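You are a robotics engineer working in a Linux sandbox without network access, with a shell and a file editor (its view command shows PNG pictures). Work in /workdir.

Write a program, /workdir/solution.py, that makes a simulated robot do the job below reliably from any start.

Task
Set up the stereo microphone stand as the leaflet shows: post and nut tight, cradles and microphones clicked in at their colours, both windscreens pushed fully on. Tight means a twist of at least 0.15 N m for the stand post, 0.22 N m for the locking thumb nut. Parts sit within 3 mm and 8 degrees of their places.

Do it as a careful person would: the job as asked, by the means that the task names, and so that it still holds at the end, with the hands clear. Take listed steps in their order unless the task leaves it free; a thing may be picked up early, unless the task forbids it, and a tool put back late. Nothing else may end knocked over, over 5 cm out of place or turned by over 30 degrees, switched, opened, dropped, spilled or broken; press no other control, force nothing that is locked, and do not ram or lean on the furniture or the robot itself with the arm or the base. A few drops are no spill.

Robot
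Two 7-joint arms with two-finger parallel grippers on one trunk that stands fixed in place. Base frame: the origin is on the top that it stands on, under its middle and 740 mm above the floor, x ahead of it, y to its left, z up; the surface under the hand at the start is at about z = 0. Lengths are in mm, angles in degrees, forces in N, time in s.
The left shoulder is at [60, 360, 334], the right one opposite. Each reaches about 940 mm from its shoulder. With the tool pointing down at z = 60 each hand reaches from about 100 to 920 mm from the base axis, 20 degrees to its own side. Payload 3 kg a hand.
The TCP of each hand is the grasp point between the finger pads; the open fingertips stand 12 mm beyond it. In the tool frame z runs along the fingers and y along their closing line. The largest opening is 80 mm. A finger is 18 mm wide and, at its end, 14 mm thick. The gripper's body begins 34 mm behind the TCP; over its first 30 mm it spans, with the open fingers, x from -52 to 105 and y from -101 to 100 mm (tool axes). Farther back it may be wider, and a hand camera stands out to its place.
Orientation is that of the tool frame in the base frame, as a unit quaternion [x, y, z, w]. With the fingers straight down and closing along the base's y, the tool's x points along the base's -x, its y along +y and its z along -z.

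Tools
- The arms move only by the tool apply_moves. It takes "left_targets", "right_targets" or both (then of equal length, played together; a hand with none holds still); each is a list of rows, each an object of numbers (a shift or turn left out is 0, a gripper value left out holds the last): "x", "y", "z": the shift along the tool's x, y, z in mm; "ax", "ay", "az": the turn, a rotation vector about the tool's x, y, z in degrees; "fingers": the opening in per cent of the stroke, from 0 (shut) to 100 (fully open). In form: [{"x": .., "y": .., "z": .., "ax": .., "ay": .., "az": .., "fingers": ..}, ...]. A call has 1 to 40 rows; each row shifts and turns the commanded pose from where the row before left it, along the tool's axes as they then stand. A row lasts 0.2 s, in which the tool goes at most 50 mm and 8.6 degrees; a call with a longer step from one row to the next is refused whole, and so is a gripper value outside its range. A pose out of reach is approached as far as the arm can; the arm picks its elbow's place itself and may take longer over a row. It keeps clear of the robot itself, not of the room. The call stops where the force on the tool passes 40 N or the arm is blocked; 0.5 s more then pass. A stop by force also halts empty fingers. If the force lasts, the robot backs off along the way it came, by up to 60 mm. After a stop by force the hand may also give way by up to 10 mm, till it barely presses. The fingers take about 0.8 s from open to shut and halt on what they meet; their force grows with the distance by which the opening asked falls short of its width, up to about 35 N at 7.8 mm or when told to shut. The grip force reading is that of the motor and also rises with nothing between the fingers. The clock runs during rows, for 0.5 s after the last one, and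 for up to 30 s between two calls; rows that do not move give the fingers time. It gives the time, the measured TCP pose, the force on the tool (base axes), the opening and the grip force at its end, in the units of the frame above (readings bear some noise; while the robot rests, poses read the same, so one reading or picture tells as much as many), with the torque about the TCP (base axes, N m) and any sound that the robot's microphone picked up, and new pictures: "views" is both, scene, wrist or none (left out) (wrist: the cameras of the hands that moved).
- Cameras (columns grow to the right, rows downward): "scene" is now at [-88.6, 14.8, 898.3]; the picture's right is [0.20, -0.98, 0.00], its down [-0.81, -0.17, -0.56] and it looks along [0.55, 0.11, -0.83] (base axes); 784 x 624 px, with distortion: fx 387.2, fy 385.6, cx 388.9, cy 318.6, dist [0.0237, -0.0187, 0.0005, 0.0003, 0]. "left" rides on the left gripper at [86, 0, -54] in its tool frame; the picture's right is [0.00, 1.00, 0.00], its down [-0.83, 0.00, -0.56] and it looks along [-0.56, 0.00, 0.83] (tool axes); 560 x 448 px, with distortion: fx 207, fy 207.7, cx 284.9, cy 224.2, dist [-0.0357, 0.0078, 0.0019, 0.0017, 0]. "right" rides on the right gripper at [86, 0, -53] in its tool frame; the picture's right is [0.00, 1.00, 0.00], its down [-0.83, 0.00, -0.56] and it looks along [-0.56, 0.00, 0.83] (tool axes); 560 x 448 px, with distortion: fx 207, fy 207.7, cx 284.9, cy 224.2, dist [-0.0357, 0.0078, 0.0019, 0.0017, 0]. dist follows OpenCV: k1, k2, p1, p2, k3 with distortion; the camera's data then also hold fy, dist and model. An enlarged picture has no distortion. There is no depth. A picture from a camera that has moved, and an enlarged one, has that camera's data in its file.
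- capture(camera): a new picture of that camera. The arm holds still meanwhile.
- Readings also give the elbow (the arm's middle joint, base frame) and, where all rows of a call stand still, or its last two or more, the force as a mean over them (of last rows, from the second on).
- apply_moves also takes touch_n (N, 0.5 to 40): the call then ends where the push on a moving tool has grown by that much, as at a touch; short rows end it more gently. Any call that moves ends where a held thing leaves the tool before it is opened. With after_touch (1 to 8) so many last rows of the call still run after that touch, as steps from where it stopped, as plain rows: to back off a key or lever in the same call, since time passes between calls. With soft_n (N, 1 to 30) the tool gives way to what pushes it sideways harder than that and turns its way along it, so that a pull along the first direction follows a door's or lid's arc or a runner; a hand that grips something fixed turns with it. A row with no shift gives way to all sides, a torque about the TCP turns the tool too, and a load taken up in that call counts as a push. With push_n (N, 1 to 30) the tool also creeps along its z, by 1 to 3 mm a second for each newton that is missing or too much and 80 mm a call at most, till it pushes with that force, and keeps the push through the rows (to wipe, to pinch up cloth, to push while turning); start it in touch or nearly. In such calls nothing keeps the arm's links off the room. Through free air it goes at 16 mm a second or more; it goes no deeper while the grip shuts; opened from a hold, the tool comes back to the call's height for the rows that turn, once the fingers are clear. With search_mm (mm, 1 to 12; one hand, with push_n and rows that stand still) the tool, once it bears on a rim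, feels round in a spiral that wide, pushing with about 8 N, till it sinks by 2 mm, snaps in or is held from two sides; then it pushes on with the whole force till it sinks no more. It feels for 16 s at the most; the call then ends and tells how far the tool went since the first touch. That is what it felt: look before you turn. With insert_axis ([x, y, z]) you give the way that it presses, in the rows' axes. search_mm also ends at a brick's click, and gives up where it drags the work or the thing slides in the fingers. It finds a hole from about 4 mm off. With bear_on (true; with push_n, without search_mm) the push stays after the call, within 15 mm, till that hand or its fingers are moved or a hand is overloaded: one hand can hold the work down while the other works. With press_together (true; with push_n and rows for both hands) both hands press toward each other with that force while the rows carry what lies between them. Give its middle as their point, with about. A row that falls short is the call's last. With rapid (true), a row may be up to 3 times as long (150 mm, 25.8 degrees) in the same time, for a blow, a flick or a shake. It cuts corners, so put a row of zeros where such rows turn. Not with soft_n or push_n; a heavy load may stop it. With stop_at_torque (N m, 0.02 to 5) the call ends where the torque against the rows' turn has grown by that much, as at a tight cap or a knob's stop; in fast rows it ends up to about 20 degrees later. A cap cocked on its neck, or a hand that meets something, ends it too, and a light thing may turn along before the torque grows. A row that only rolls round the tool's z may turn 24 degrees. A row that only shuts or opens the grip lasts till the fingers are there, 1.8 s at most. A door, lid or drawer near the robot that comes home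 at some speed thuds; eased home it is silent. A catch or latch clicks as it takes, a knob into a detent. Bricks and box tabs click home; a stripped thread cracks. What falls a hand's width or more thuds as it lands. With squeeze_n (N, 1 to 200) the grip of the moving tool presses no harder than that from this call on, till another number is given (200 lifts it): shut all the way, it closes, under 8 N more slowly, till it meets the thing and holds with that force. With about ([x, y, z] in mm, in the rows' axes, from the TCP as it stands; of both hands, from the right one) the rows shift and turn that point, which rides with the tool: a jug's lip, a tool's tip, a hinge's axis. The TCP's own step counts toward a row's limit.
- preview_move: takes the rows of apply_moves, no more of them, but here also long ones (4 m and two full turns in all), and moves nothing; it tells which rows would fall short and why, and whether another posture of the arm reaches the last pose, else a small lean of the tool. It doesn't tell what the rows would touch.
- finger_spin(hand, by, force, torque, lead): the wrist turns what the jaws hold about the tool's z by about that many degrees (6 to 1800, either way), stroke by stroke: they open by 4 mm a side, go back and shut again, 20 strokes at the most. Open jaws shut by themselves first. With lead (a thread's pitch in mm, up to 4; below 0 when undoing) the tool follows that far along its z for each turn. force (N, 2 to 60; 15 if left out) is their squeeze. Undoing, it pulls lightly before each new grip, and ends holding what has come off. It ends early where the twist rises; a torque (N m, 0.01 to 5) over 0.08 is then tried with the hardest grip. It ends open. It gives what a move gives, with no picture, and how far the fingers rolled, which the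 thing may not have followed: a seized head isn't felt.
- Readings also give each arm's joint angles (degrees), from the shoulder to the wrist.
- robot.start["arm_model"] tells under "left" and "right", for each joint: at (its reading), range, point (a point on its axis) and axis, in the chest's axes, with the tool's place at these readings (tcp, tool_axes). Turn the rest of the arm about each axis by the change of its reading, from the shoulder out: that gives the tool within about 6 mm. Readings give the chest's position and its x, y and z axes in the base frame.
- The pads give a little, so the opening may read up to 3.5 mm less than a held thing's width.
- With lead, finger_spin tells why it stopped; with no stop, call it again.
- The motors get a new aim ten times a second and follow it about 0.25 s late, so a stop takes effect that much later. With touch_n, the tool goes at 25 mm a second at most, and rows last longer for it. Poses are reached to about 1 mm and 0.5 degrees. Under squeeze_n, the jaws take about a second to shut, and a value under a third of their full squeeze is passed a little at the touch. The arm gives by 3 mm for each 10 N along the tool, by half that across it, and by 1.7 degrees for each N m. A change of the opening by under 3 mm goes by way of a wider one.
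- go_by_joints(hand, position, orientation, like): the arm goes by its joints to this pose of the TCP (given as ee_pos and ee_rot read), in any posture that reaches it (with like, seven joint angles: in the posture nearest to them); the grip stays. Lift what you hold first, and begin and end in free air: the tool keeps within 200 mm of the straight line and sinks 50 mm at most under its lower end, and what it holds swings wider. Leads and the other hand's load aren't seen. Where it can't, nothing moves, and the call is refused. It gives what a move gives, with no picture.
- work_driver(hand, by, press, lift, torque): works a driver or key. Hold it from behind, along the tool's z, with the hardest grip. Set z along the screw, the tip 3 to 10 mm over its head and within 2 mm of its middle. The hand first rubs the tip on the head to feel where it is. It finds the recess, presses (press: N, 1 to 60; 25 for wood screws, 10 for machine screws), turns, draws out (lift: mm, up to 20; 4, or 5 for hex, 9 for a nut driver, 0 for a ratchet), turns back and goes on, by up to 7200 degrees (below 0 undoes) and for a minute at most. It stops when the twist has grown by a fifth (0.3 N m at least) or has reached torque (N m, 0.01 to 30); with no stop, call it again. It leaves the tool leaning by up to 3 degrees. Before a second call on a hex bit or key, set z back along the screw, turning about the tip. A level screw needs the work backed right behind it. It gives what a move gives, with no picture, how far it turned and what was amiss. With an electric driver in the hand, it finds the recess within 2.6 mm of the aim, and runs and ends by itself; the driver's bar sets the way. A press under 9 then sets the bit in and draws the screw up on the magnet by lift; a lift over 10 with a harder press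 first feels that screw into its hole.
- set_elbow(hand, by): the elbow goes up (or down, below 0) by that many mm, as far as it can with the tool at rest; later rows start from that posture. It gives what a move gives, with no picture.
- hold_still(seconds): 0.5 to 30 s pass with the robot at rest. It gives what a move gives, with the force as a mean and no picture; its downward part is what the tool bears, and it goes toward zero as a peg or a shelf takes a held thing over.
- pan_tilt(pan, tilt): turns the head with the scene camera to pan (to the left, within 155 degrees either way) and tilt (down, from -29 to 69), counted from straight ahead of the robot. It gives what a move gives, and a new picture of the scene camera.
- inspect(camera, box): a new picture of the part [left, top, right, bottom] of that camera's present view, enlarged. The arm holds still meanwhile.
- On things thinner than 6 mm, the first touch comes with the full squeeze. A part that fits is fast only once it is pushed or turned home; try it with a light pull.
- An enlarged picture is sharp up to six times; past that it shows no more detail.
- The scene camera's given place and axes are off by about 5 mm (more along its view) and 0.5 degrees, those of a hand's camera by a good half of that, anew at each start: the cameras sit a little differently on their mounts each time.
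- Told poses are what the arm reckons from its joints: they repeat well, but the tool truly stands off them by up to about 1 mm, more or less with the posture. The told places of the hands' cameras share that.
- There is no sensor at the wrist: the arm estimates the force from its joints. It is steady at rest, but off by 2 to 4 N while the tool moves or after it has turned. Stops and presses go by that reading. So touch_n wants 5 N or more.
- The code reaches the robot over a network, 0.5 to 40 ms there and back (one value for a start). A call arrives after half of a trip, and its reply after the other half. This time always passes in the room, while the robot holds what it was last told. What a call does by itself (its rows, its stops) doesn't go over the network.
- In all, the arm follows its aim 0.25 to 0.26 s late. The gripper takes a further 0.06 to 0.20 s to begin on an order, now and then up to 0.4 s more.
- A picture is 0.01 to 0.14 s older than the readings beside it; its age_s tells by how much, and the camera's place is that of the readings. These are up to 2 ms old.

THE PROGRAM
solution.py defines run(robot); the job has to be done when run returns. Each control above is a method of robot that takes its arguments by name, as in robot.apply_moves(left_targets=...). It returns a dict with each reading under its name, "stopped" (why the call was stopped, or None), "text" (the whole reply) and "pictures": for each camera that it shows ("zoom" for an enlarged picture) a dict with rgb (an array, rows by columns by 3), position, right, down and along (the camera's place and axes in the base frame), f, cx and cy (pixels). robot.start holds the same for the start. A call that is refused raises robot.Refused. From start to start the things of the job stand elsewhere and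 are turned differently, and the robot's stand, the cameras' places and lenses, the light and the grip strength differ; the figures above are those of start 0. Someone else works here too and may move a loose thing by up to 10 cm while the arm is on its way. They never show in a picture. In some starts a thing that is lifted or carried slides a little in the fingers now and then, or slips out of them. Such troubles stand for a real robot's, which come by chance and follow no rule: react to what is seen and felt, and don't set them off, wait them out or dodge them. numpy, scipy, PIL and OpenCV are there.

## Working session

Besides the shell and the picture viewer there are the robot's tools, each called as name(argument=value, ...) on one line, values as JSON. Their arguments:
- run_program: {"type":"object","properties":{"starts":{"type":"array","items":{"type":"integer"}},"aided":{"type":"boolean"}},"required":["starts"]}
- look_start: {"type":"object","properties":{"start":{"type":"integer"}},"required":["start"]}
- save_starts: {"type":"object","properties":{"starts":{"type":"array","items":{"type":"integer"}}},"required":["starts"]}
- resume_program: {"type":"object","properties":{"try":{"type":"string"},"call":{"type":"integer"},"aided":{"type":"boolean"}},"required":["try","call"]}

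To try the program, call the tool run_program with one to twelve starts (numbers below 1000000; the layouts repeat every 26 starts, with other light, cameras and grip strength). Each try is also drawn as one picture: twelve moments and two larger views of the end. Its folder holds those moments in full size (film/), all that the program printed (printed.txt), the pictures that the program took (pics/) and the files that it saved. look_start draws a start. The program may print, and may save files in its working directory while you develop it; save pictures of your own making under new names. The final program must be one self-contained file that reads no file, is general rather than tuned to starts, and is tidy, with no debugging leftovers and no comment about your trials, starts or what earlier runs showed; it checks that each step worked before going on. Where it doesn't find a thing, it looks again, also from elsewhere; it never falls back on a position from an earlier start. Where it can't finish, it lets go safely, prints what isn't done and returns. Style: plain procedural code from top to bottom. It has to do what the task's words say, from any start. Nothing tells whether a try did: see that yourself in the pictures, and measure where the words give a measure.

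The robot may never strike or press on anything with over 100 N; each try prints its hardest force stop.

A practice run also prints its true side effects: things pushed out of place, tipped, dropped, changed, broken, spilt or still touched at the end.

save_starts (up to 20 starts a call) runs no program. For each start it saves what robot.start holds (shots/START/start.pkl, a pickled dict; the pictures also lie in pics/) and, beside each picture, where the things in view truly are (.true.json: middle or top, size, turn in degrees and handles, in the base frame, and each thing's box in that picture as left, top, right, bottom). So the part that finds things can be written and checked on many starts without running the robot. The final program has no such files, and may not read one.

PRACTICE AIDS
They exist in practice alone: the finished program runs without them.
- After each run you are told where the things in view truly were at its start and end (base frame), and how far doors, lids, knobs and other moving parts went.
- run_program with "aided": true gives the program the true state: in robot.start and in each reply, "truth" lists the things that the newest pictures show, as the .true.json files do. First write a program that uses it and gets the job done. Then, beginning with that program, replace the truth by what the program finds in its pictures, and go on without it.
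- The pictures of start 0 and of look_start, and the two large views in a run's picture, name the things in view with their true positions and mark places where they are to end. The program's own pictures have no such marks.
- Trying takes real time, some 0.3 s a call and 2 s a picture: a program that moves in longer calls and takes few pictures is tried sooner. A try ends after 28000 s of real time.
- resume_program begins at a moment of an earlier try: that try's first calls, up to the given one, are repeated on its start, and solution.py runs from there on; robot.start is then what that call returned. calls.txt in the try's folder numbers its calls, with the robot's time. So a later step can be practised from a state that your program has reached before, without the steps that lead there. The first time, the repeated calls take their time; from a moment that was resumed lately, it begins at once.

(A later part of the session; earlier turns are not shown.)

```bash
cd /workdir && cat src/30_fitting.py src/40_finding.py
```

```text
# ------------------------------------------------- fitting shapes to pictures

def sample(image, pixels):
    u = pixels.reshape(pixels.shape[0], -1, 2).astype(np.float32)
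    out = cv2.remap(image, u, None, cv2.INTER_LINEAR, borderMode=cv2.BORDER_REPLICATE)
    return out.reshape(pixels.shape[:-1] + (-1,))


def smoothed(view, sigma):
    """The picture blurred, with dark tones stretched."""
    key = ('smooth', sigma)
    if key not in view:
        view[key] = cv2.GaussianBlur(np.sqrt(view['rgb'].astype(np.float32) + 4), (0, 0), sigma)
    return view[key]


def edge_field(view, sigma):
    """Each pixel's edge direction, as a doubled angle of length 0 to 1."""
    key = ('field', sigma)
    if key not in view:
        image = smoothed(view, sigma)
        gx = cv2.Sobel(image, cv2.CV_32F, 1, 0, scale=sigma / 8)
        gy = cv2.Sobel(image, cv2.CV_32F, 0, 1, scale=sigma / 8)
        xx, yy, xy = (gx * gx).sum(2), (gy * gy).sum(2), (gx * gy).sum(2)
        size = xx + yy + 1e-9
        strength = np.sqrt(size) / (np.sqrt(size) + 0.5)
        view[key] = np.dstack([xx - yy, 2 * xy]) * (strength / size)[..., None]
    return view[key]


def pixels_per_mm(view, point):
    return view['f'] / max((point - view['C'][:3, 3]) @ view['C'][:3, 2], 20.0)


def edge_scores(view, shape, T, shifts, step, most=140):
    """How well the picture's edges suit the shape at T, for each shift of it."""
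    P, D = edges_seen(view, shape, T, view['C'])
    if len(P) < 12:
        return np.zeros(len(shifts))
    pick = np.linspace(0, len(P) - 1, min(len(P), most)).astype(int)
    P, D = carry(T, P[pick]), D[pick] @ T[:3, :3].T
    t = unit(project(view, P + 0.1 * D) - project(view, P))
    want = np.c_[t[:, 1] ** 2 - t[:, 0] ** 2, -2 * t[:, 0] * t[:, 1]]
    sigma = max(0.5 * step * pixels_per_mm(view, P.mean(0)), 1.0)
    field = edge_field(view, float(1.4 ** round(np.log(sigma) / np.log(1.4))))
    scores = []
    for i in range(0, len(shifts), 2000):
        pixels = project(view, P + shifts[i:i + 2000, None])
        scores.append(((sample(field, pixels) * want).sum(2) * inside(view, pixels, 0)).mean(1))
    return np.concatenate(scores)


def find_edges(view, shape, T, C, reach):
    """Look across each edge of the shape, within reach mm, for the picture's edge."""
    P, D = edges_seen(view, shape, T, C)
    if len(P) < 6:
        return None
    u = project(view, carry(T, P), C)
    t = unit(project(view, carry(T, P + 0.1 * D), C) - u)
    n = t[:, ::-1] * (1, -1)
    scale = pixels_per_mm(view, carry(T, P).mean(0))
    half = int(np.ceil(2 * max(reach * scale, 2.0)))
    d = np.arange(-half - 2, half + 3) / 2
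    across = u[:, None] + d[:, None] * n[:, None]
    image = smoothed(view, 0.9)
    tone = sum(sample(image, across + k * t[:, None]) for k in (-1.5, 0, 1.5)) / 3
    slope = norm(tone[:, 2:] - tone[:, :-2], axis=2)
    mid, d = slope[:, 1:-1], d[2:-2]
    peak = (mid >= slope[:, :-2]) & (mid >= slope[:, 2:])
    k = (peak * mid / (mid + 0.6) * np.exp(-0.7 * (2 * d / half) ** 2)).argmax(1)
    i = np.arange(len(P))
    a, b, c = slope[i, k], slope[i, k + 1], slope[i, k + 2]
    off = d[k] + np.clip(0.25 * (c - a) / np.maximum(2 * b - a - c, 1e-6), -0.5, 0.5)
    weight = peak[i, k] * b ** 2 / (b ** 2 + 0.15 ** 2)
    return dict(P=P, at=u + off[:, None] * n, n=n, weight=weight, scale=scale)


def adjust(scene, give, reaches):
    """Robust least squares on edges.

    scene(x) lists (view, shape, shape frame, camera frame) for the unknowns x, and
    give is their expected size. Returns x and each entry's share of edges met."""
    give = np.asarray(give, float)
    free = np.flatnonzero(give)
    x = np.zeros(len(give))

    def misses(x, marks):
        return [((project(view, carry(T, m['P']), C) - m['at']) * m['n']).sum(1) / m['scale']
                if m else np.zeros(0) for (view, _, T, C), m in zip(scene(x), marks)]

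    for reach in reaches:
        marks = [find_edges(*entry, reach) for entry in scene(x)]
        if not any(marks):
            return x, np.zeros(len(marks))
        weight = np.concatenate([m['weight'] for m in marks if m])
        pixel = np.concatenate([np.full(len(m['P']), 1 / m['scale']) for m in marks if m])
        miss = np.concatenate(misses(x, marks))
        J = np.stack([(np.concatenate(misses(x + 0.01 * e, marks)) - miss) / 0.01
                      for e in np.eye(len(x))[free]], 1)
        step = np.zeros(len(free))
        for width in (0.8, 0.5, 0.3, 0.3):
            tolerance = np.maximum(width * reach, 0.6 * pixel)
            w = weight / (1 + ((miss + J @ step) / tolerance) ** 2) ** 2 / (0.15 + pixel) ** 2
            step = np.linalg.solve(J.T @ (J * w[:, None]) + np.diag(give[free] ** -2.0),
                                   -J.T @ (w * miss) - x[free] / give[free] ** 2)
        x[free] += step
    met = [(m['weight'] * (np.abs(e) < 0.15 + 0.8 / m['scale'])).mean() if m else 0.0
           for m, e in zip(marks, misses(x, marks))]
    return x, np.array(met)


def refit(views, shape, T, give, reaches, axes=None):
    """Fit T to the views, letting it shift and turn by about `give` in the frame `axes`."""
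    axes = frame(middle(shape, T)) if axes is None else axes
    local = inv(axes) @ T
    x, met = adjust(lambda x: [(v, shape, axes @ twist(x) @ local, v['C']) for v in views],
                    give, reaches)
    return axes @ twist(x) @ local, met.min()


# ------------------------------------------------- finding parts in pictures

def board_tone(view, spots):
    """The green of the board as this camera shows it, from spots that mostly lie on it."""
    pixels = project(view, spots)
    tones = sample(smoothed(view, 1.4), pixels[inside(view, pixels)][None])[0] ** 2
    greenness = tones[:, 1] / tones[:, 0]
    return np.median(tones[greenness >= np.percentile(greenness, 65)], axis=0)


def colour_map(view, colour):
    """How much each pixel has this colour, from 0 to 1."""
    if colour not in view:
        tone = smoothed(view, 1.4) ** 2 / view['board tone'] * np.float32([0.86, 1, 0.93])
        r, g, b = np.moveaxis(np.log(tone), 2, 0)
        not_green = 3 * (r - g + 0.105)
        margins = {'red': [r - g - 0.42, r - b - 0.42],
                   'blue': [b - r - 0.5],
                   'white': [g + 0.2, not_green, 0.25 - np.abs(r - b)],
                   'dark': [-0.12 - g, not_green, 0.3 - np.abs(r - b)],
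                   'metal': [not_green, 0.5 - np.abs(r - b)],
                   'wood': [r - b - 0.3, 0.42 - (r - g)],
                   'green': [-not_green, g - b + 0.1, g + 0.7]}[colour]
        view[colour] = np.clip(0.5 + np.min(margins, axis=0) / 0.2, 0, 1)
    return view[colour]


def colour_scores(view, shape, T, shifts):
    """How well the picture's colours suit the shape at T, for each shift of it."""
    if view['board tone'] is None:
        return np.ones(len(shifts))
    scores = []
    for colour, P in shape['skin']:
        P = P[visible(view, shape, T, P, view['C'])]
        if len(P):
            pixels = project(view, carry(T, P) + shifts[:, None])
            scores.append(sample(colour_map(view, colour), pixels).mean((1, 2)))
    return np.min(scores, axis=0) if scores else np.zeros(len(shifts))


def match(view, shape, frames, shifts, step):
    """The score and the frame that suit the picture best, of these frames and shifts."""
    best = (0.0, frames[0])
    for T in frames:
        colours = colour_scores(view, shape, T, shifts)
        keep = colours > 0.25
        if keep.any():
            scores = np.sqrt(colours[keep]) * edge_scores(view, shape, T, shifts[keep], step)
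            if scores.max() > best[0]:
                best = (scores.max(), frame(shifts[keep][scores.argmax()]) @ T)
    return best


def yaw_step(shape):
    return np.degrees(5 / np.ptp(shape['cloud'], axis=0).max())


def spun(shape, T, pivot, reach):
    """T turned about the vertical in steps, as far as that changes its looks."""
    if abs(T[2, 2]) > 0.99:
        reach = min(reach, shape['period'] / 2)
    return [frame(pivot) @ turn('z', yaw) @ frame(-pivot) @ T
            for yaw in spread(reach, max(yaw_step(shape), 3.0))]


def share_in_view(view, shape, T):
    return inside(view, project(view, carry(T, shape['points']))).mean()


def polish(views, shape, T):
    """Fit a loose part closely; gives how sure the fit is, from 0 to 1, and the frame."""
    afar = norm(views[0]['C'][:3, 3] - T[:3, 3]) > 600
    give = (5, 5, 0.2, 0.3, 0.3, 5) if afar else (5, 5, 4, 3, 3, 5)
    T, met = refit(views, shape, T, give, (3, 2, 1.5, 1, 0.7))
    colours = max(colour_scores(view, shape, T, np.zeros((1, 3)))[0] for view in views)
    return met * min(1.0, 2 * colours), T


def find_near(view, shape, T, reach):
    """Find a loose part that lies within some mm of T."""
    shifts = lattice(spread(reach, 2), spread(reach, 2), 0)
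    _, T = match(view, shape, spun(shape, T, middle(shape, T), reach), shifts, 2)
    return polish([view], shape, T)


def find_anywhere(view, shape, up, spots):
    """The likeliest finds of a part that lies on one of the spots with this direction up."""
    colour, patch = shape['skin'][0]
    rest = swing(up, UP) @ frame(-patch.mean(0))
    spots = spots - UP * carry(rest, shape['cloud'])[:, 2].min()
    pixels = project(view, spots)
    spots, pixels = spots[inside(view, pixels)], pixels[inside(view, pixels)].astype(int)
    near = cv2.dilate(colour_map(view, colour), np.ones((15, 15), np.uint8))
    spots = spots[near[pixels[:, 1], pixels[:, 0]] > 0.6]
    tiles = (spots[:, :2] // 90) @ (1, 1000)
    finds = []
    for tile in np.unique(tiles):
        group = spots[tiles == tile]
        centre = group.mean(0)
        frames = spun(shape, frame(centre) @ rest, centre, 180)
        finds.append(match(view, shape, frames, group - centre, 3))
    finds.sort(key=lambda find: -find[0])
    frames = [T for score, T in finds if score > 0.1 and share_in_view(view, shape, T) > 0.8]
    return [polish([view], shape, T) for T in frames[:4]]


def find_slab(view, colour, area, reach):
    """The middle of the largest rectangle of this colour about a frame, with x along its length."""
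    xs, ys = spread(reach[0], 4), spread(reach[1], 4)
    spots = carry(area, lattice(xs, ys, 0)).reshape(len(xs), len(ys), 3)
    mask = sample(colour_map(view, colour), project(view, spots))[..., 0] > 0.5
    mask = cv2.morphologyEx(mask.astype(np.uint8), cv2.MORPH_OPEN, np.ones((3, 3), np.uint8))
    count, labels, stats, _ = cv2.connectedComponentsWithStats(mask)
    if count < 2:
        raise Setback(f'no {colour} surface is in view')
    spots = spots[labels == 1 + stats[1:, cv2.CC_STAT_AREA].argmax()]
    centre, size, yaw = cv2.minAreaRect(spots[:, :2].astype(np.float32))
    return frame(np.r_[centre, area[2, 3]]) @ turn('z', yaw if size[0] > size[1] else yaw + 90)
```

```bash
cd /workdir && cat src/50_arms.py src/55_cameras.py src/60_planning.py
```

```text
# ------------------------------------------------------------ moving the arms

def call(job, control, **arguments):
    """Use one of the robot's controls, and keep its readings and the clips' sounds."""
    try:
        reply = getattr(job.robot, control)(**arguments)
    except job.robot.Refused as refusal:
        raise Setback(f'{control} was refused: {refusal}')
    job.readings.update({k: v for k, v in reply.items() if k.startswith(tuple(SIDE))})
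    for line in re.findall(r'heard:.*', reply['text']):
        job.sounds += re.findall(r'snap|click|pop', line)
    return reply


def tool(job, hand):
    return frame(job.readings[hand + '_ee_pos'] + job.offset[hand],
                 Rot.from_quat(job.readings[hand + '_ee_rot']).as_matrix())


def width(job, hand):
    return job.readings[hand + '_gripper_width']


def downward(point, yaw):
    """A tool frame with the fingers straight down."""
    return frame(point) @ turn('z', yaw) @ turn('y', 180)


def yaw_of(T):
    return bearing(-(swing(T[:3, 2], -UP) @ T)[:3, 0])


def from_shoulder(job, hand, point):
    return np.asarray(point)[:2] - job.robot.start['arm_model'][hand]['point'][0][:2]


def heading(job, hand, point):
    return bearing(from_shoulder(job, hand, point))


def wrist_angle(job, hand, T):
    """About what the last joint reads at this tool frame; its range's middle is -45."""
    return wrap(SIDE[hand] * (yaw_of(T) - heading(job, hand, T[:3, 3])) + 45) - 45


def way(A, B, pace, swivel=0.0):
    """Frames, a row apart, that lead straight from A to B, swivelling about the vertical."""
    rest = untwist(inv(turn('z', swivel) @ A) @ B)[3:]
    shift = B[:3, 3] - A[:3, 3]
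    n = int(max(norm(shift) / pace, (abs(swivel) + norm(rest)) / min(8.3, pace))) + 1
    return [frame(A[:3, 3] + t * shift,
                  (turn('z', t * swivel) @ A @ twist(np.r_[0, 0, 0, t * rest]))[:3, :3])
            for t in np.arange(1, n + 1) / n]


def play(job, hand, frames, opening=None, rest=0, **options):
    """Lead the commanded pose through these frames, then rest for some rows."""
    steps = [untwist(inv(A) @ B) for A, B in zip([job.aim[hand]] + frames, frames)]
    rows = [dict(zip(('x', 'y', 'z', 'ax', 'ay', 'az'), step.tolist())) for step in steps]
    rows += [{} for _ in range(rest)]
    if opening is not None:
        rows[0]['fingers'] = float(np.clip(100 * opening / STROKE, 0, 100))
    for i in range(0, len(rows), 40):
        reply = call(job, 'apply_moves', **{hand + '_targets': rows[i:i + 40]}, **options)
        if reply['stopped']:
            job.aim[hand] = tool(job, hand)
            raise Setback(f'the {hand} arm stopped: {reply["stopped"]}')
    if frames:
        job.aim[hand] = frames[-1]


def glide(job, hand, T, pace=45.0, swivel=0.0, **options):
    """Go straight to T through free air, and learn what the arm falls short by."""
    play(job, hand, way(job.aim[hand], T, pace, swivel), **options)
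    miss = untwist(inv(T) @ tool(job, hand))
    job.aim[hand] = T @ twist(miss * (0.4 if norm(miss) < 1.5 else 1.0))
    if norm(miss) > 8:
        raise Setback(f'the {hand} arm does not reach {T[:3, 3].round()}')


def settle(job, hand, T):
    """Go to T as exactly as the arm can."""
    for _ in range(5):
        glide(job, hand, T, pace=6.0, rest=1)
        if norm(tool(job, hand)[:3, 3] - T[:3, 3]) < 0.45:
            return


def set_fingers(job, hand, opening):
    play(job, hand, [], opening=opening, rest=3)
    if norm(tool(job, hand)[:3, 3] - job.aim[hand][:3, 3]) > 1.2:
        job.aim[hand] = tool(job, hand)


def swivel_to(job, hand, T):
    """The turn about the vertical to T that keeps the last joint within its range."""
    A = job.aim[hand]
    roll = wrist_angle(job, hand, T) - job.readings[hand + '_joint angles'][6]
    rough = SIDE[hand] * roll + heading(job, hand, T[:3, 3]) - heading(job, hand, A[:3, 3])
    return rough + wrap(yaw_of(T) - yaw_of(A) - rough)


# ------------------------------------------------------------ taking pictures

def told_view(picture):
    axes = np.array([picture['right'], picture['down'], picture['along']]).T
    return dict(C=frame(picture['position'], Rot.from_matrix(axes).as_matrix()),
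                f=picture['f'], fy=picture.get('fy', picture['f']), cx=picture['cx'],
                cy=picture['cy'], dist=picture.get('dist'), rgb=picture['rgb'], screens=[])


def screens(job, camera):
    """What may hide an edge from this camera: the stand, the hands and what they hold."""
    things = [(SHAPES[name], job.place[name]) for name in job.stand]
    for hand in SIDE:
        T = tool(job, hand)
        things.append((shape_of(finger_boxes(width(job, hand))), T))
        if hand != camera:
            things.append((shape_of(HAND_BOXES), T))
        if hand in job.held:
            name, grip = job.held[hand]
            things.append((SHAPES[name], T @ inv(grip)))
    return [(shape, inv(T)) for shape, T in things]


def zoom(job, camera, points, margin, colours=True):
    """An enlarged picture of these points, with a margin in mm around them."""
    lens = dict(job.lens[camera])
    told = tool(job, camera) @ job.mount[camera] if camera in SIDE else lens['C']
    lens['C'] = told @ job.fix[camera]
    size = np.array(lens['rgb'].shape[1::-1])
    pixels = project(lens, points)
    pad = margin * pixels_per_mm(lens, points.mean(0))
    low, high = np.clip([pixels.min(0) - pad, pixels.max(0) + pad], 0, size)
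    half = size * max(((high - low) / size).max(), 1 / 6) / 2
    centre = np.clip((low + high) / 2, half, size - half)
    box = [int(v) for v in np.r_[centre - half, centre + half]]
    view = told_view(call(job, 'inspect', camera=camera, box=box)['pictures']['zoom'])
    view['C'] = frame(job.offset[camera]) @ view['C'] @ job.fix[camera]
    view['board tone'] = job.tone[camera] if colours else None
    view['screens'] = screens(job, camera)
    return view


def outline(job, name):
    return carry(job.place[name], SHAPES[name]['cloud'])


# --------------------------------------------------- planning grips and ways

def ground(job, P):
    """The height of the table, the board, the caddy or the bar's rest under these points."""
    z = np.zeros(len(P))
    for T, half, top in ((job.board, (170, 405), 0), (job.place.get('caddy'), (132, 102), 5),
                         (job.bar_rest, (60, 29), 12)):
        if T is not None:
            z[(np.abs(carry(inv(T), P)[:, :2]) < half).all(1)] = BOARD_TOP + top
    return z


def obstacles(job, without=None):
    """Points on all things, and on the leaflet that leans back from the board's near edge."""
    leaflet = job.board @ frame((-182, 0, 0)) @ turn('y', -30)
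    return np.vstack([carry(leaflet, lattice(0, spread(300, 12), np.arange(0, 310, 12)))]
                     + [outline(job, name) for name in job.place if name != without])


def gap(boxes, T, cloud):
    """The least distance, up to 30 mm, from boxes in the frame T to the points."""
    P = carry(inv(T), cloud)
    P = P[((P > boxes[:, 0].min(0) - 30) & (P < boxes[:, 1].max(0) + 30)).all(1), None]
    outside = np.maximum(np.maximum(boxes[:, 0] - P, P - boxes[:, 1]), 0)
    return norm(outside, axis=2).min(initial=30.0)


def strain(job, hand, T):
    """How awkward a tool frame is for the arm; infinite beyond its range."""
    lean = angle(T[:3, 2], -UP)
    roll = wrist_angle(job, hand, T)
    reach = norm(from_shoulder(job, hand, carry(T, (0, 0, -207))))
    if lean > 65 or abs(roll + 45) > 148 - lean / 2 or not 180 < reach < 795:
        return np.inf
    return lean / 12 + abs(roll) / 150


def easiest(job, hand, name, T, grip, opening, cloud):
    """The cost and the tool frame of the best way to hold a part at T by this grip."""
    fingers = finger_boxes(opening)
    corners = np.vstack([lattice(*box.T) for box in np.vstack([fingers, HAND_BOXES + 3 * UP])])
    spins = range(0, 360, SHAPES[name]['period'] or 15)
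    options = [(strain(job, hand, X), X) for X in (T @ turn('z', a) @ grip for a in spins)]
    best = (np.inf, None)
    for cost, X in sorted(options, key=lambda option: option[0]):
        if cost >= best[0]:
            break
        P = carry(X, corners)
        lift = max(0.0, (ground(job, P) + 1.2 - P[:, 2]).max())
        X = raised(X, lift)
        room = np.array([gap(fingers, X, cloud), gap(HAND_BOXES, X, cloud)])
        if lift < 5.5 and room.min() > 0.3:
            cost += lift + ((10, 30) / np.minimum(room, (10, 30))).sum() - 2
            cost += sum(4 for F in job.bad_grips if norm(untwist(inv(F) @ X)) < 10)
            best = min(best, (cost, X), key=lambda option: option[0])
    return best


def plan_grip(job, hand, name, goal):
    """The cost, tool frame, opening and width of the best grip that also serves at the goal."""
    cloud = obstacles(job, name)
    best = (np.inf, None, None, None)
    for base, across, grip in sorted(SHAPES[name]['grips'], key=lambda grip: grip[0]):
        if base >= best[0] or gap(HAND_BOXES, grip, SHAPES[name]['cloud']) < 2:
            continue
        base += easiest(job, hand, name, goal, grip, across + 10, cloud)[0] / 3
        for slack, extra in ((20, 0.0), (12, 0.7), (6, 2.5)):
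            if base + extra < best[0]:
                cost, T = easiest(job, hand, name, job.place[name], grip, across + slack, cloud)
                if base + extra + cost < best[0]:
                    best = (base + extra + cost, T, across + slack, across)
    return best


def bulk(job, hand):
    """Boxes around the hand and what it holds."""
    boxes = [HAND_BOXES, [((-11, -68, -37), (11, 68, 12))]]
    if hand in job.held:
        name, grip = job.held[hand]
        P = carry(inv(grip), SHAPES[name]['cloud'])
        boxes.append([(P.min(0), P.max(0))])
    return np.vstack(boxes)


def headroom(job, hand, frames, room=15):
    """How far these tool frames have to be raised to be clear of everything."""
    boxes, cloud = bulk(job, hand), obstacles(job)
    for lift in range(0, 300, 15):
        if all(gap(boxes, raised(T, lift), cloud) > room for T in frames):
            return lift
    raise Setback(f'the {hand} hand has no clear way')


def travel(job, hand, T, opening=None, rest=0):
    """Go to T: up as far as needed, across and down."""
    swivel = swivel_to(job, hand, T)
    A, B = job.aim[hand], T
    if headroom(job, hand, way(A, B, 25, swivel)):
        level = max(A[2, 3], B[2, 3])
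        A, B = raised(A, level - A[2, 3]), raised(B, level - B[2, 3])
        lift = headroom(job, hand, way(A, B, 25, swivel))
        A, B = raised(A, lift), raised(B, lift)
    if A[2, 3] > job.aim[hand][2, 3] + 1:
        glide(job, hand, A)
    if B[2, 3] > T[2, 3] + 1:
        glide(job, hand, B, swivel=swivel, opening=opening)
        glide(job, hand, T, pace=35, rest=rest)
    else:
        glide(job, hand, T, swivel=swivel, opening=opening, rest=rest)


def park(job, hand):
    """Take the hand aside, out of the head camera's view of the board."""
    point = (450, 440 * SIDE[hand], 330)
    if norm(job.aim[hand][:3, 3] - point) > 10:
        travel(job, hand, downward(point, heading(job, hand, point)))


def overlook(job, hand, point):
    """Bring the hand's camera above a point."""
    T = downward(point + 160 * UP, heading(job, hand, point)) @ frame((-25, 0, 0))
    T = T @ frame((max(0.0, norm(from_shoulder(job, hand, T[:3, 3])) - 720), 0, 0))
    travel(job, hand, raised(T, headroom(job, hand, [T], 20)), opening=STROKE, rest=2)
```

```bash
cd /workdir && cat src/65_survey.py src/70_handling.py
```

```text
# ----------------------------------------------------- looking over the bench

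def nearest_hand(job, point):
    return min(SIDE, key=lambda hand: norm(from_shoulder(job, hand, point)))


def taken(job, name, T):
    """Whether another part is known to be where this one seems to be."""
    core = middle(SHAPES[name], T)
    P = core + 0.6 * (carry(T, SHAPES[name]['cloud'][::7]) - core)
    for other, where in job.place.items():
        if other != name and other != 'caddy':
            Q = carry(inv(where), P)
            within = [(Q @ s[:, :3].T + s[:, 3] < 0).all(1) for s in SHAPES[other]['solids']]
            if np.any(within, axis=0).mean() > 0.35:
                return True
    return False


def find_again(job, views, name, reach):
    """Look for a thing where it was last seen; gives its frame, or None."""
    shape, T = SHAPES[name], job.place[name]
    view = max(views, key=lambda view: share_in_view(view, shape, T))
    sure, T = find_near(view, shape, T, reach)
    return T if sure > SURE else None


def find_afresh(job, views, name):
    """Look for a part all over the board and beside it; gives its frame, or None."""
    shape = SHAPES[name]
    spots = carry(job.board, lattice(spread(195, 3), spread(560, 3), 0))
    on_rest = name == 'bar' and job.bar_rest is None
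    spots[:, 2] = BOARD_TOP + 12 if on_rest else ground(job, spots)
    best = (SURE, None)
    for up in shape['ups']:
        for view in views:
            for sure, T in find_anywhere(view, shape, up, spots):
                if sure > best[0] and not taken(job, name, T):
                    best = (sure, T)
        if best[0] > 0.75:
            break
    return best[1]


def head_views(job):
    for hand in SIDE:
        park(job, hand)
    thirds = [lattice((-190, 190), (y - 190, y + 190), (0, 40)) for y in (280, 0, -280)]
    return [zoom(job, 'scene', carry(job.board, third), 0) for third in thirds]


def hand_views(job):
    """Pictures of the whole board and its surroundings from the hands' cameras."""
    views = []
    for hand in SIDE:
        for x, y in ((0, 440), (-60, 260), (80, 260), (80, 80), (-60, 80)):
            point = carry(job.board, (x, y * SIDE[hand], 0))
            overlook(job, hand, point + 90 * UP)
            views.append(zoom(job, hand, point + circle(190, 0, 12), 0))
        park(job, hand)
    return views


def follow_stand(job, views):
    """Notice if the stand has been moved, and move what is known of it along."""
    bare = [dict(view, screens=[]) for view in views]
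    if find_again(job, views, 'foot', 10) is not None:
        return
    foot = find_afresh(job, bare, 'foot')
    if foot is not None:
        move = frame((foot - job.place['foot'])[:3, 3] * (1, 1, 0))
        if 'bar' in job.stand:
            bar = move @ job.place['bar']
            view = dict(zoom(job, 'scene', carry(bar, circle(120, 0, 12)), 0), screens=[])
            frames = spun(SHAPES['bar'], bar, bar[:3, 3], 180)
            found = match(view, SHAPES['bar'], frames, lattice(spread(6, 2), spread(6, 2), 0), 2)
            move = found[1] @ inv(job.place['bar'])
        for name in job.stand:
            job.place[name] = move @ job.place[name]


def survey(job, wanted):
    """Bring the places of all things up to date, and make sure of the wanted one."""
    views = head_views(job)
    loose = [name for name in SHAPES if name not in job.stand and name != 'caddy']
    for name in loose:
        T = find_again(job, views, name, 8) if name in job.place else None
        job.place.pop(name, None)
        if T is not None:
            job.place[name] = T
    if job.stand:
        follow_stand(job, views)
    for name in loose:
        T = job.place[name] if name in job.place else find_afresh(job, views, name)
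        if name == wanted and (T is None or job.misses.count(name) > 1):
            T = find_afresh(job, hand_views(job), name)
        if T is not None:
            job.place[name] = T
    if job.bar_rest is None:
        job.bar_rest = job.place.get('bar')
    if wanted not in job.place:
        raise Setback(f'the {wanted} is not to be seen')


def find_bench(job):
    """Find the board and the caddy, and learn how each camera shows the board's green."""
    for hand in SIDE:
        point = (450, 440 * SIDE[hand], 330)
        T = downward(point, heading(job, hand, point))
        glide(job, hand, T, swivel=swivel_to(job, hand, T), opening=STROKE)
    job.lens['scene'] = told_view(call(job, 'pan_tilt', pan=0, tilt=56)['pictures']['scene'])
    within_reach = lattice(np.arange(350, 700, 10), spread(400, 10), BOARD_TOP)
    job.tone = {camera: board_tone(lens, within_reach) for camera, lens in job.lens.items()}
    view = dict(job.lens['scene'], C=job.lens['scene']['C'] @ job.fix['scene'])
    view['board tone'] = job.tone['scene']
    board = find_slab(view, 'green', frame((550, 0, BOARD_TOP)), (400, 700))
    job.board = frame(board[:3, 3]) @ turn('z', wrap(bearing(board[:, 0]), 90))
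    caddy = raised(find_slab(view, 'wood', raised(job.board, 5), (156, 385)), -5)
    view = zoom(job, 'scene', carry(caddy, SHAPES['caddy']['points']), 20)
    finds = [find_near(view, SHAPES['caddy'], caddy @ turn('z', yaw), 10) for yaw in (0, 180)]
    job.place['caddy'] = max(finds, key=lambda find: find[0])[1]


def calibrate(job, hand):
    """Learn how a hand's camera sits, from the fingers and from four sides of the foot's stud."""
    foot, fingers = SHAPES['foot'], fingers_shape(STROKE)
    overlook(job, hand, middle(foot, job.place['foot']))
    T = tool(job, hand)
    tips = [zoom(job, hand, carry(T, lattice((-10, 10), (side * 36, side * 64), (-18, 10))), 0)
            for side in (-1, 1)]
    tips = [dict(view, screens=[]) for view in tips]
    shifts = lattice(spread(7, 0.7), spread(7, 0.7), spread(15, 1.4))
    scores = sum(edge_scores(v, fingers, T, -shifts @ v['C'][:3, :3].T, 0.8, 60) for v in tips)
    rough = frame(shifts[scores.argmax()])
    x, _ = adjust(lambda x: [(v, fingers, T, v['C'] @ rough @ twist(x)) for v in tips],
                  (3, 3, 3, 0.3, 0.3, 0.3), (1, 0.7, 0.5, 0.3, 0.2))
    job.fix[hand] = job.fix[hand] @ rough @ twist(x)
    tips = [dict(view, C=view['C'] @ rough @ twist(x)) for view in tips]

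    views = [zoom(job, hand, outline(job, 'foot'), 35)]
    sure, F = find_near(views[0], foot, job.place['foot'], 36)
    if sure < 0.4:
        raise Setback('the foot is not where it was')
    F = job.place['foot'] = frame(np.r_[F[:2, 3], BOARD_TOP])
    stud = carry(F, 33 * UP)
    for roll, pitch, ahead in ((70, 20, (0, 0, 90)), (-30, -12, (20, 25, 110)),
                               (-130, 15, (0, 0, 90))):
        yaw = heading(job, hand, stud) + SIDE[hand] * roll
        X = downward(stud, yaw) @ turn('y', pitch) @ inv(frame(ahead))
        travel(job, hand, raised(X, headroom(job, hand, [X], 20)), rest=2)
        views.append(zoom(job, hand, stud + circles(12, (14, -10), (6, 10)), 9))
    x, met = adjust(lambda x: [(v, fingers, T, v['C'] @ twist(x[:6])) for v in tips]
                    + [(v, foot, frame(x[6:]) @ F, v['C'] @ twist(x[:6])) for v in views],
                    (1, 1, 1, 0.3, 0.3, 0.3, 3, 3, 3), (2, 1.5, 1, 0.7, 0.5, 0.5))
    if met[:2].max() < 0.5 or np.median(met[2:]) < 0.5:
        raise Setback(f'the {hand} camera could not be calibrated')
    job.fix[hand] = job.fix[hand] @ twist(x[:6])
    return F[:3, 3] + x[6:]


def get_ready(job):
    """Find the bench, and make the three cameras agree on where the foot stands."""
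    find_bench(job)
    survey(job, 'foot')
    seen = {'scene': job.place['foot'][:3, 3]}
    for hand in SIDE:
        seen[hand] = calibrate(job, hand)
        park(job, hand)
    if norm(seen['left'] - seen['right']) > 6:
        raise Setback('the foot was moved')
    foot = np.r_[(seen['left'] + seen['right'])[:2] / 2, BOARD_TOP]
    for hand in SIDE:
        job.offset[hand] = job.offset[hand] + foot - seen[hand]
        job.aim[hand] = frame(foot - seen[hand]) @ job.aim[hand]
    C = job.lens['scene']['C'] @ job.fix['scene']
    job.fix['scene'] = job.fix['scene'] @ swing(*carry(inv(C), [seen['scene'], foot]))
    job.place, job.stand, job.bar_rest = {'foot': frame(foot)}, ['foot'], None
    find_bench(job)


# ------------------------------------------------------------ handling parts

def seat_of(job, name):
    base, seat, _ = SEATS[name]
    return job.place[base] @ seat


def rested(job, name, T):
    """T stood upright and on the ground, where it nearly is so."""
    pivot = frame(middle(SHAPES[name], T))
    if angle(T[:3, 2], UP) < 3.5:
        T = pivot @ swing(T[:3, 2], UP) @ inv(pivot) @ T
        drop = ground(job, T[None, :3, 3])[0] - T[2, 3]
        T = raised(T, drop) if abs(drop) < 2.5 else T
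    return T


def look_down_on(job, hand, name):
    """Measure a loose part and its neighbours from above."""
    overlook(job, hand, middle(SHAPES[name], job.place[name]))
    view = zoom(job, hand, outline(job, name), 55)
    T = find_again(job, [view], name, 18)
    if T is None:
        del job.place[name]
        job.misses.append(name)
        raise Setback(f'the {name} is not where it was')
    job.place[name] = T
    for other in set(job.place) - set(job.stand) - {name}:
        if share_in_view(view, SHAPES[other], job.place[other]) > 0.3:
            T, met = refit([view], SHAPES[other], job.place[other], (4, 4, 0.2, 0, 0, 1),
                           (6, 5, 4, 3, 2, 1))
            if met > 0.4:
                job.place[other] = T
    return view


def close_on(job, hand, T, across):
    """Come in along the fingers to T, and shut them on something of this width."""
    try:
        glide(job, hand, T @ frame((0, 0, -4)), pace=5, touch_n=12)
        settle(job, hand, T)
        opening = width(job, hand)
        set_fingers(job, hand, 0)
        if not -3.5 < width(job, hand) - across < 1.5:
            set_fingers(job, hand, opening)
            raise Setback('the fingers did not close on the part alone')
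    except Setback:
        job.bad_grips.append(T)
        glide(job, hand, T @ frame((0, 0, -50)), pace=20)
        raise


def pick_up(job, hand, name, goal):
    """Take a loose part by a grip that lets the hand put it at the goal."""
    shape = SHAPES[name]
    views = [look_down_on(job, hand, name)]
    job.place[name] = rested(job, name, job.place[name])
    for looked_twice in (False, True):
        _, T, opening, across = plan_grip(job, hand, name, goal)
        if T is None:
            raise Setback(f'the {hand} hand has no room to take the {name}')
        hover = T @ frame((0, 0, -55))
        if norm(untwist(inv(job.aim[hand]) @ hover)) > 12:
            travel(job, hand, hover, opening=opening, rest=2)
        else:
            glide(job, hand, hover, opening=opening)
        if not looked_twice:
            views.append(zoom(job, hand, outline(job, name), 10))
            sure, found = polish(views, shape, job.place[name])
            if max(sure, polish(views[1:], shape, found)[0]) < 0.4:
                raise Setback(f'the {name} has moved')
            job.place[name] = rested(job, name, found)
    close_on(job, hand, T, across)
    job.held[hand] = (name, inv(job.place.pop(name)) @ tool(job, hand))
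    glide(job, hand, raised(hover, 10), pace=20)


def find_close_up(views, shape, T, axes, reach, give):
    """Find a part near T in close pictures; reach and give are shifts and turns in `axes`."""
    local = inv(axes) @ T
    turns = lattice(*[spread(r, 3) for r in reach[3:]])
    shifts = lattice(*[spread(r, 1) for r in reach[:3]]) @ axes[:3, :3].T
    frames = [axes @ twist(np.r_[0, 0, 0, t]) @ local for t in turns]
    _, far = match(views[0], shape, frames, shifts, 1)
    near, met = refit(views, shape, T, give, (1.5, 1, 0.7, 0.5, 0.4), axes)
    far, far_met = refit(views, shape, far, give, (1.5, 1, 0.7, 0.5, 0.4), axes)
    return (far, far_met) if far_met > met + 0.08 else (near, met)


def look_in_hand(job, hand):
    """Measure how the held part sits between the fingers."""
    name, grip = job.held[hand]
    shape, T = SHAPES[name], tool(job, hand)
    P = carry(inv(grip), shape['cloud'])
    P = P[(P[:, 2] > -16) & (np.abs(P[:, 0]) < 65)]
    view = zoom(job, hand, carry(T, P), 9, colours=False)
    found, met = find_close_up([view], shape, T @ inv(grip), T, (9, 0, 9, 0, 21, 0),
                               (2, 1, 2, 0.3, 3, 1))
    if met < 0.35:
        raise Setback(f'the {name} is not seen in the fingers')
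    job.held[hand] = (name, inv(found) @ T)


def measure(job, hand, name, about, stations, give):
    """Measure a part of the stand around a point, from these tool frames."""
    P = outline(job, name)
    P = P[norm(P - about, axis=1) < (45 if name in ('bar', 'foot', 'post') else 110)]
    P = P[P[:, 2] > BOARD_TOP + 22]
    views = []
    for T in stations:
        glide(job, hand, T, pace=25, rest=2)
        views.append(zoom(job, hand, P, 8, colours=False))
    T, met = find_close_up(views, SHAPES[name], job.place[name], frame(about),
                           (9, 9, 0, 0, 0, 9 if give[5] else 0), give)
    if met < 0.3:
        raise Setback(f'the {name} is not seen in its place')
    job.place[name] = T


def line_up(job, hand, name):
    """Measure the held part and its seat; gives the tool frame that seats the part."""
    base, _, slide = SEATS[name]
    goal, grip = seat_of(job, name), job.held[hand][1]
    T = easiest(job, hand, name, raised(goal, 2), grip, width(job, hand), obstacles(job))[1]
    if T is None:
        raise Setback(f'the {name} cannot be put on as it is held')
    spin = inv(raised(goal, 2)) @ T @ inv(grip)
    above = raised(T, slide + 22)
    if 'windscreen' in name:
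        above = frame(-25 * goal[:3, 2]) @ above
    stations = [above @ frame((0, y, 0)) for y in (-30, 30)]
    travel(job, hand, stations[0])
    about = carry(goal, slide * UP) if name in THREADS else goal[:3, 3]
    measure(job, hand, base, about, stations, FREEDOM[base.split()[-1]])
    look_in_hand(job, hand)
    T = seat_of(job, name) @ spin @ job.held[hand][1]
    if gap(np.vstack([finger_boxes(width(job, hand)), HAND_BOXES]), raised(T, 1),
           obstacles(job)) == 0:
        raise Setback(f'the {name} has slid too far in the fingers')
    return T


# How far each part of the stand may be shifted and turned from where it is expected.
FREEDOM = {'foot': (3, 3, 0.3, 0, 0, 0), 'post': (3, 3, 1, 0, 0, 0), 'ring': (1, 1, 3, 0, 0, 0),
           'bar': (2, 2, 1, 0.1, 0.1, 3), 'nut': (1, 1, 3, 0, 0, 0),
           'cradle': (2, 2, 1, 0.2, 0.2, 3), 'microphone': (2, 2, 1, 1, 1, 3),
           'windscreen': (2, 2, 1, 1, 1, 2)}


def feed(job, hand, T, start, end, lag=2.0):
    """Lower the tool in short steps between two heights over T, till something holds it up.

    Gives the height that it got to."""
    for height in np.linspace(start, end, int((start - end) / 3) + 2)[1:]:
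        play(job, hand, way(job.aim[hand], raised(T, height), 1.6), rest=1)
        reached = tool(job, hand)[2, 3] - T[2, 3]
        if reached - height > lag:
            break
    return reached


def slide_on(job, hand, name, stop, push):
    """Slide the held part down till it is `stop` mm short of its seat, and lean on it a little."""
    slide = SEATS[name][2]
    for nudges in (((0, 0), (0.8, 0), (-0.8, 0)), ((0, 0), (0, 0.8), (0, -0.8))):
        seat = line_up(job, hand, name)
        glide(job, hand, raised(seat, slide + 12), pace=20)
        for nudge in nudges:
            T = frame(carry(turn('z', yaw_of(seat)), nudge + (0,))) @ seat
            settle(job, hand, raised(T, slide + 2))
            if feed(job, hand, T, slide + 2, stop - push) < stop + 1.8:
                return T
            play(job, hand, way(job.aim[hand], raised(T, slide + 5), 4))
        glide(job, hand, raised(seat, slide + 22), pace=20)
    raise Setback(f'the {name} does not go on')


def let_go(job, hand):
    name, grip = job.held.pop(hand)
    job.place[name] = tool(job, hand) @ inv(grip)
    set_fingers(job, hand, width(job, hand) + 12)


def back_away(job, hand, distance=40):
    glide(job, hand, job.aim[hand] @ frame((0, 0, -distance)), pace=15)


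def lean_on(job, hand, T, force):
    """Lower the fingers from just above T till they push down with this force."""
    settle(job, hand, raised(T, 2.5))
    play(job, hand, [], rest=3)
    idle = job.readings[hand + '_contact_force'][2]
    for height in np.arange(1.0, -7.0, -0.6):
        play(job, hand, [raised(T, height)], rest=3)
        if job.readings[hand + '_contact_force'][2] - idle > force:
            return
    raise Setback('the fingers met nothing to press on')


def free_spot(job, hand):
    """The roomiest spot of the board that is handy for this arm."""
    spots = carry(job.board, lattice(spread(100, 20), spread(330, 20), 0))
    slabs = carry(job.board, lattice(spread(160, 10), spread(400, 10), 0))
    cloud = np.vstack([obstacles(job)[::5], slabs[ground(job, slabs) > BOARD_TOP]])
    room = norm(spots[:, None, :2] - cloud[:, :2], axis=2).min(1)
    reach = np.array([norm(from_shoulder(job, hand, spot)) for spot in spots])
    return spots[(np.minimum(room, 100) - np.abs(reach - 520) / 10).argmax()]


def put_aside(job, hand):
    """Set what the hand holds down on a free spot of the board, the best way up that it can."""
    name, grip = job.held[hand]
    shape, spot, cloud = SHAPES[name], free_spot(job, hand), obstacles(job)
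    options = []
    for rank, up in enumerate(shape['ups'] + [-grip[:3, 2]]):
        for yaw in range(0, 360, 30):
            R = turn('z', yaw) @ swing(up, UP)
            low = np.r_[middle(shape, R)[:2], carry(R, shape['cloud'])[:, 2].min()]
            cost, T = easiest(job, hand, name, frame(spot - low) @ R, grip,
                              width(job, hand) + 12, cloud)
            options.append((cost + 20 * rank, T))
    T = min(options, key=lambda option: option[0])[1]
    T = downward(spot + 14 * UP, heading(job, hand, spot)) if T is None else T
    travel(job, hand, raised(T, 25))
    feed(job, hand, T, 25, -4)
    let_go(job, hand)
    back_away(job, hand, 55)
```

```bash
cd /workdir && cat src/80_steps.py; cat dev/off.py dev/tplan.py
```

```text
# ------------------------------------------------------- the leaflet's steps

def confirm(job, hand, name, tolerance):
    """Look whether a part that was let go sits in its place; gives its shift from there."""
    goal = job.place[name] = seat_of(job, name)
    stations = [job.aim[hand] @ frame((0, y, 0)) for y in (-25, 25)]
    lift = headroom(job, hand, stations)
    if lift:
        glide(job, hand, raised(job.aim[hand], lift), pace=20)
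    about = carry(goal, 100 * UP) if name == 'post' else middle(SHAPES[name], goal)
    measure(job, hand, name, about, [raised(T, lift) for T in stations],
            FREEDOM[name.split()[-1]])
    off = inv(goal) @ job.place[name]
    if norm(off[:3, 3]) > tolerance or angle(off[:3, 2], UP) > 5:
        raise Setback(f'the {name} sits {norm(off[:3, 3]):.1f} mm off its place')
    return off[:3, 3]


def spin(job, hand, by, torque):
    """Turn what is between the fingers clockwise; tells whether it held this torque."""
    reply = call(job, 'finger_spin', hand=hand, by=by, force=20, torque=torque, lead=PITCH)
    job.aim[hand] = tool(job, hand)
    return 'rose to the torque' in reply['text']


def tighten(job, hand, tight):
    """Run a thread down, then give it a firm last twist."""
    for _ in range(5):
        if spin(job, hand, 900, 1.1 * tight):
            if spin(job, hand, 40, 1.45 * tight) or spin(job, hand, 40, 1.1 * tight):
                return True
    return False


def screw_on(job, hand, name):
    tight, length = THREADS[name]
    slide_on(job, hand, name, length, 1.5)
    grip = job.held[hand][1]
    _, across, in_line = SHAPES[name]['grips'][0]
    if norm(grip[:3, 3] - in_line[:3, 3]) > 2 or angle(grip[:3, 2], -UP) > 2:
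        let_go(job, hand)
        back_away(job, hand, 55)
        point = carry(seat_of(job, name) @ in_line, (0, 0, -length))
        T = downward(point, heading(job, hand, point))
        travel(job, hand, raised(T, 55), opening=across + 20)
        close_on(job, hand, T, across)
    job.held.pop(hand, None)
    job.place[name] = seat_of(job, name)
    firm = tighten(job, hand, tight)
    back_away(job, hand, 30)
    confirm(job, hand, name, 2.0)
    if not firm:
        raise Setback(f'the {name} does not get tight')


def lay_on(job, hand, name):
    slide_on(job, hand, name, 0, 0.8)
    let_go(job, hand)
    back_away(job, hand)
    confirm(job, hand, name, 2.5)


def clicked(job):
    return bool(job.sounds) and job.sounds[-1] != 'pop'


def press_home(job, hand, name, top, opening):
    """Press on top of a part with the fingertips till its clip takes."""
    T = downward(top + 12 * UP, yaw_of(job.aim[hand]))
    glide(job, hand, raised(T, 20), pace=20, opening=opening, rest=2)
    for force in (6, 11):
        lean_on(job, hand, T, force)
        play(job, hand, way(job.aim[hand], raised(T, 5), 3))
        if clicked(job):
            break
    glide(job, hand, raised(T, 25), pace=15, opening=50)
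    if not clicked(job):
        raise Setback(f'the {name} does not click in')


def click_cradle(job, hand, name):
    job.sounds.clear()
    slide_on(job, hand, name, 0, 2.5)
    let_go(job, hand)
    back_away(job, hand)
    if not clicked(job):
        press_home(job, hand, name, carry(seat_of(job, name), 38 * UP), 12)
    confirm(job, hand, name, 2.5)


def click_microphone(job, hand, name):
    job.sounds.clear()
    slide_on(job, hand, name, 0.5, 0)
    let_go(job, hand)
    back_away(job, hand)
    confirm(job, hand, name, 2.0)
    press_home(job, hand, name, job.place[name][:3, 3] + 10 * UP, 0)


def hold_down(job, hand, name):
    """Keep a microphone in its clip with the shut fingertips, slanting in over its tail."""
    T = job.place[name]
    T = (downward(carry(T, (0, 0, -3)) + 10 * UP, bearing(T[:3, 2])) @ turn('y', -50)
         @ frame((-9, 0, -12)))
    waiting = raised(T @ frame((0, 0, -90)), 15)
    travel(job, hand, waiting, opening=0)
    glide(job, hand, raised(T, 12), pace=25)
    job.retreat[hand] = [raised(T, 12), waiting]
    lean_on(job, hand, T, 6.5)


def withdraw(job, hand):
    """Take a hand out of close quarters by the way that was noted for it."""
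    for T in job.retreat.pop(hand, []):
        glide(job, hand, T, pace=12)


def push_home(job, hand, T, axis):
    """Ease the windscreen along the microphone's axis to T, or till it bottoms."""
    play(job, hand, way(job.aim[hand], frame(3 * axis) @ T, 1.0), rest=3)
    idle = axis @ job.readings[hand + '_contact_force']
    for _ in range(12):
        left = axis @ (tool(job, hand) - T)[:3, 3]
        if left < 0.2 or axis @ job.readings[hand + '_contact_force'] - idle > 3:
            return
        play(job, hand, [frame(-min(left, 0.6) * axis) @ job.aim[hand]], rest=3)


def push_windscreen(job, hand, name):
    microphone, _, slide = SEATS[name]
    helper, = set(SIDE) - {hand}
    job.sounds[:] = ['snap']
    T = line_up(job, hand, name)
    axis = job.place[microphone][:3, 2]
    glide(job, hand, frame((slide + 12) * axis + 50 * UP) @ T, pace=25)
    glide(job, hand, frame((slide + 12) * axis) @ T, pace=20)
    job.retreat[hand] = [job.aim[hand]]
    hold_down(job, helper, microphone)
    seat = T @ inv(job.held[hand][1])
    look_in_hand(job, hand)
    T = seat @ job.held[hand][1]
    settle(job, hand, frame((slide + 3) * axis) @ T)
    push_home(job, hand, T, axis)
    let_go(job, hand)
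    job.retreat[hand] = [frame(15 * axis) @ T, frame(15 * axis + 50 * UP) @ T]
    withdraw(job, hand)
    withdraw(job, helper)
    park(job, helper)
    glide(job, hand, downward(carry(job.place[microphone], 30 * UP) + 55 * UP, yaw_of(T)),
          pace=20, opening=STROKE)
    if not clicked(job):
        press_home(job, hand, microphone, job.place[microphone][:3, 3] + 10 * UP, 0)
    confirm(job, hand, name, 2.5)


STEPS = [(screw_on, ['post']), (lay_on, ['ring']), (lay_on, ['bar']), (screw_on, ['nut']),
         (click_cradle, ['red cradle', 'white cradle']),
         (click_microphone, ['red microphone', 'white microphone']),
         (push_windscreen, ['first windscreen', 'second windscreen'])]


def fit_part(job, fitting, name):
    survey(job, name)
    hand = 'right' if 'windscreen' in name else nearest_hand(job, job.place[name][:3, 3])
    pick_up(job, hand, name, seat_of(job, name))
    fitting(job, hand, name)
    job.stand.append(name)


def clear_hands(job):
    """Leave both hands empty and aside."""
    for hand in sorted(SIDE, key=lambda hand: hand not in job.held):
        withdraw(job, hand)
    for hand in sorted(SIDE, key=lambda hand: hand in job.held):
        if hand in job.held and width(job, hand) < 6:
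            del job.held[hand]
        if hand in job.held:
            put_aside(job, hand)
        park(job, hand)


def attempt(job, action, *arguments):
    """Do something; after a setback, say so and make the hands free. Tells whether it worked."""
    try:
        action(job, *arguments)
        return True
    except Setback as setback:
        print(f'Setback: {setback}.')
    for _ in range(3):
        try:
            clear_hands(job)
            break
        except Setback as setback:
            print(f'Setback: {setback}.')
    return False


def assemble(job):
    """Go through the steps in order, and stop at one that cannot be done."""
    if not any(attempt(job, get_ready) for _ in range(4)):
        return
    for fitting, names in STEPS:
        for name in names * 6:
            if name not in job.stand and attempt(job, fit_part, fitting, name):
                print(f'The {name} is on.')
        if not set(names) <= set(job.stand):
            return


def new_job(robot):
    """All that is known of the robot and of the things."""
    lenses = {camera: told_view(picture) for camera, picture in robot.start['pictures'].items()}
    job = SimpleNamespace(
        robot=robot, readings=dict(robot.start), sounds=[], lens=lenses, tone={},
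        fix={camera: np.eye(4) for camera in lenses},
        offset={camera: np.zeros(3) for camera in lenses},
        board=None, bar_rest=None, place={}, stand=[], held={}, retreat={}, bad_grips=[], misses=[])
    job.aim = {hand: tool(job, hand) for hand in SIDE}
    job.mount = {hand: inv(job.aim[hand]) @ lenses[hand]['C'] for hand in SIDE}
    return job


def run(robot):
    job = new_job(robot)
    assemble(job)
    attempt(job, clear_hands)
    missing = [name for name in SEATS if name not in job.stand]
    print('Not done: ' + ', '.join(missing) + '.' if missing else 'The stand is set up.')
import glob,pickle,json,time
for f in sorted(glob.glob('/workdir/src/*.py')): exec(compile(open(f).read(),f,'exec'))
np.set_printoptions(suppress=True,linewidth=200,precision=2)
def mkview(p):
    if isinstance(p,str):
        q=json.load(open(p+'.json')); q['rgb']=cv2.imread(p+'.png')[:,:,::-1].copy(); p=q
        if 'dist' in p: p['dist']=np.array(p['dist'])
    return told_view(p)
def draw(v,shape,T,C=None,im=None,col=(0,255,0),k=1):
    C=v['C'] if C is None else C
    if im is None: im=cv2.resize(v['rgb'][:,:,::-1].copy(),None,fx=k,fy=k,interpolation=cv2.INTER_CUBIC)
    P,D=edges_seen(v,shape,T,C)
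    for q in project(v,carry(T,P),C): cv2.circle(im,tuple(np.round(((q+.5)*k-.5)*16).astype(int)),12,col,-1,cv2.LINE_AA,4)
    return im
def sheet(ims,cols,name='m0.png',sc=1):
    ims=[cv2.resize(i,None,fx=sc,fy=sc,interpolation=cv2.INTER_AREA) for i in ims]
    H=max(x.shape[0] for x in ims);W=max(x.shape[1] for x in ims)
    a=[np.pad(x,((0,H-x.shape[0]),(0,W-x.shape[1]),(0,0))) for x in ims]
    while len(a)%cols: a.append(a[0]*0)
    cv2.imwrite('/workdir/'+name,np.vstack([np.hstack(a[i:i+cols]) for i in range(0,len(a),cols)]))
exec(open('dev/off.py').read())
import sys
def truth_job(s):
    st=pickle.load(open(f'shots/{s}/start.pkl','rb')); job=new_job(SimpleNamespace(start=st)); seen={}
    for c in ('scene','left','right'):
        for t in json.load(open(f'shots/{s}/pics/000_{c}.true.json'))['things']: seen[t['name'],tuple(t['centre'])]=t
    g=lambda n,i=0:[t for t in seen.values() if n in t['name']][i]
    def put(n,t,R): job.place[n]=frame(np.array(t['centre'])-middle(SHAPES[n],R))@R
    for n,tn,i in (('foot','foot',0),('post','post',0),('ring','ring',0),('bar','stereo bar',0),('nut','nut',0),('red cradle','cradle',1),('white cradle','cradle',0)):
        put(n,g(tn,i),turn('z',g(tn,i)['yaw'] if SHAPES[n]['period'] else 0))
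    for n,tn,i in (('red microphone','red banded',0),('white microphone','white banded',0),('first windscreen','foam',0),('second windscreen','foam',1)):
        put(n,g(tn,i),turn('z',g(tn,i)['yaw']+90)@swing((1,0,0),UP))
    t=g('caddy'); job.place['caddy']=frame(np.r_[t['centre'][:2],9])@turn('z',t['yaw']-90); job.board=job.place['caddy']@frame((20,220,0)); job.bar_rest=job.place['bar']
    return job
if __name__=='__main__':
  for s in range(26):
    job=truth_job(s); o=[]; t0=time.time()
    for n in SEATS:
        h='right' if 'wind' in n else nearest_hand(job,job.place[n][:3,3]); c,T,op,ac=plan_grip(job,h,n,seat_of(job,n))
        if T is None: o.append(n+' NONE')
        else:
            cl=obstacles(job,n); gp=gap(finger_boxes(op),T,cl),gap(HAND_BOXES,T,cl); ln=angle(T[:3,2],-UP)
            if ln>5 or gp[0]<6 or gp[1]<8 or op-ac<20: o.append(f"{n[0]+n.split()[-1][:3]}:{h[0]} c{c:.0f} lean{ln:.0f} sl{op-ac:.0f} gap{gp[0]:.0f}/{gp[1]:.0f} z{(inv(job.place[n])@T)[2,3]:.0f}")
        job.place[n]=seat_of(job,n)
    print(s,round(time.time()-t0),'; '.join(o))
```

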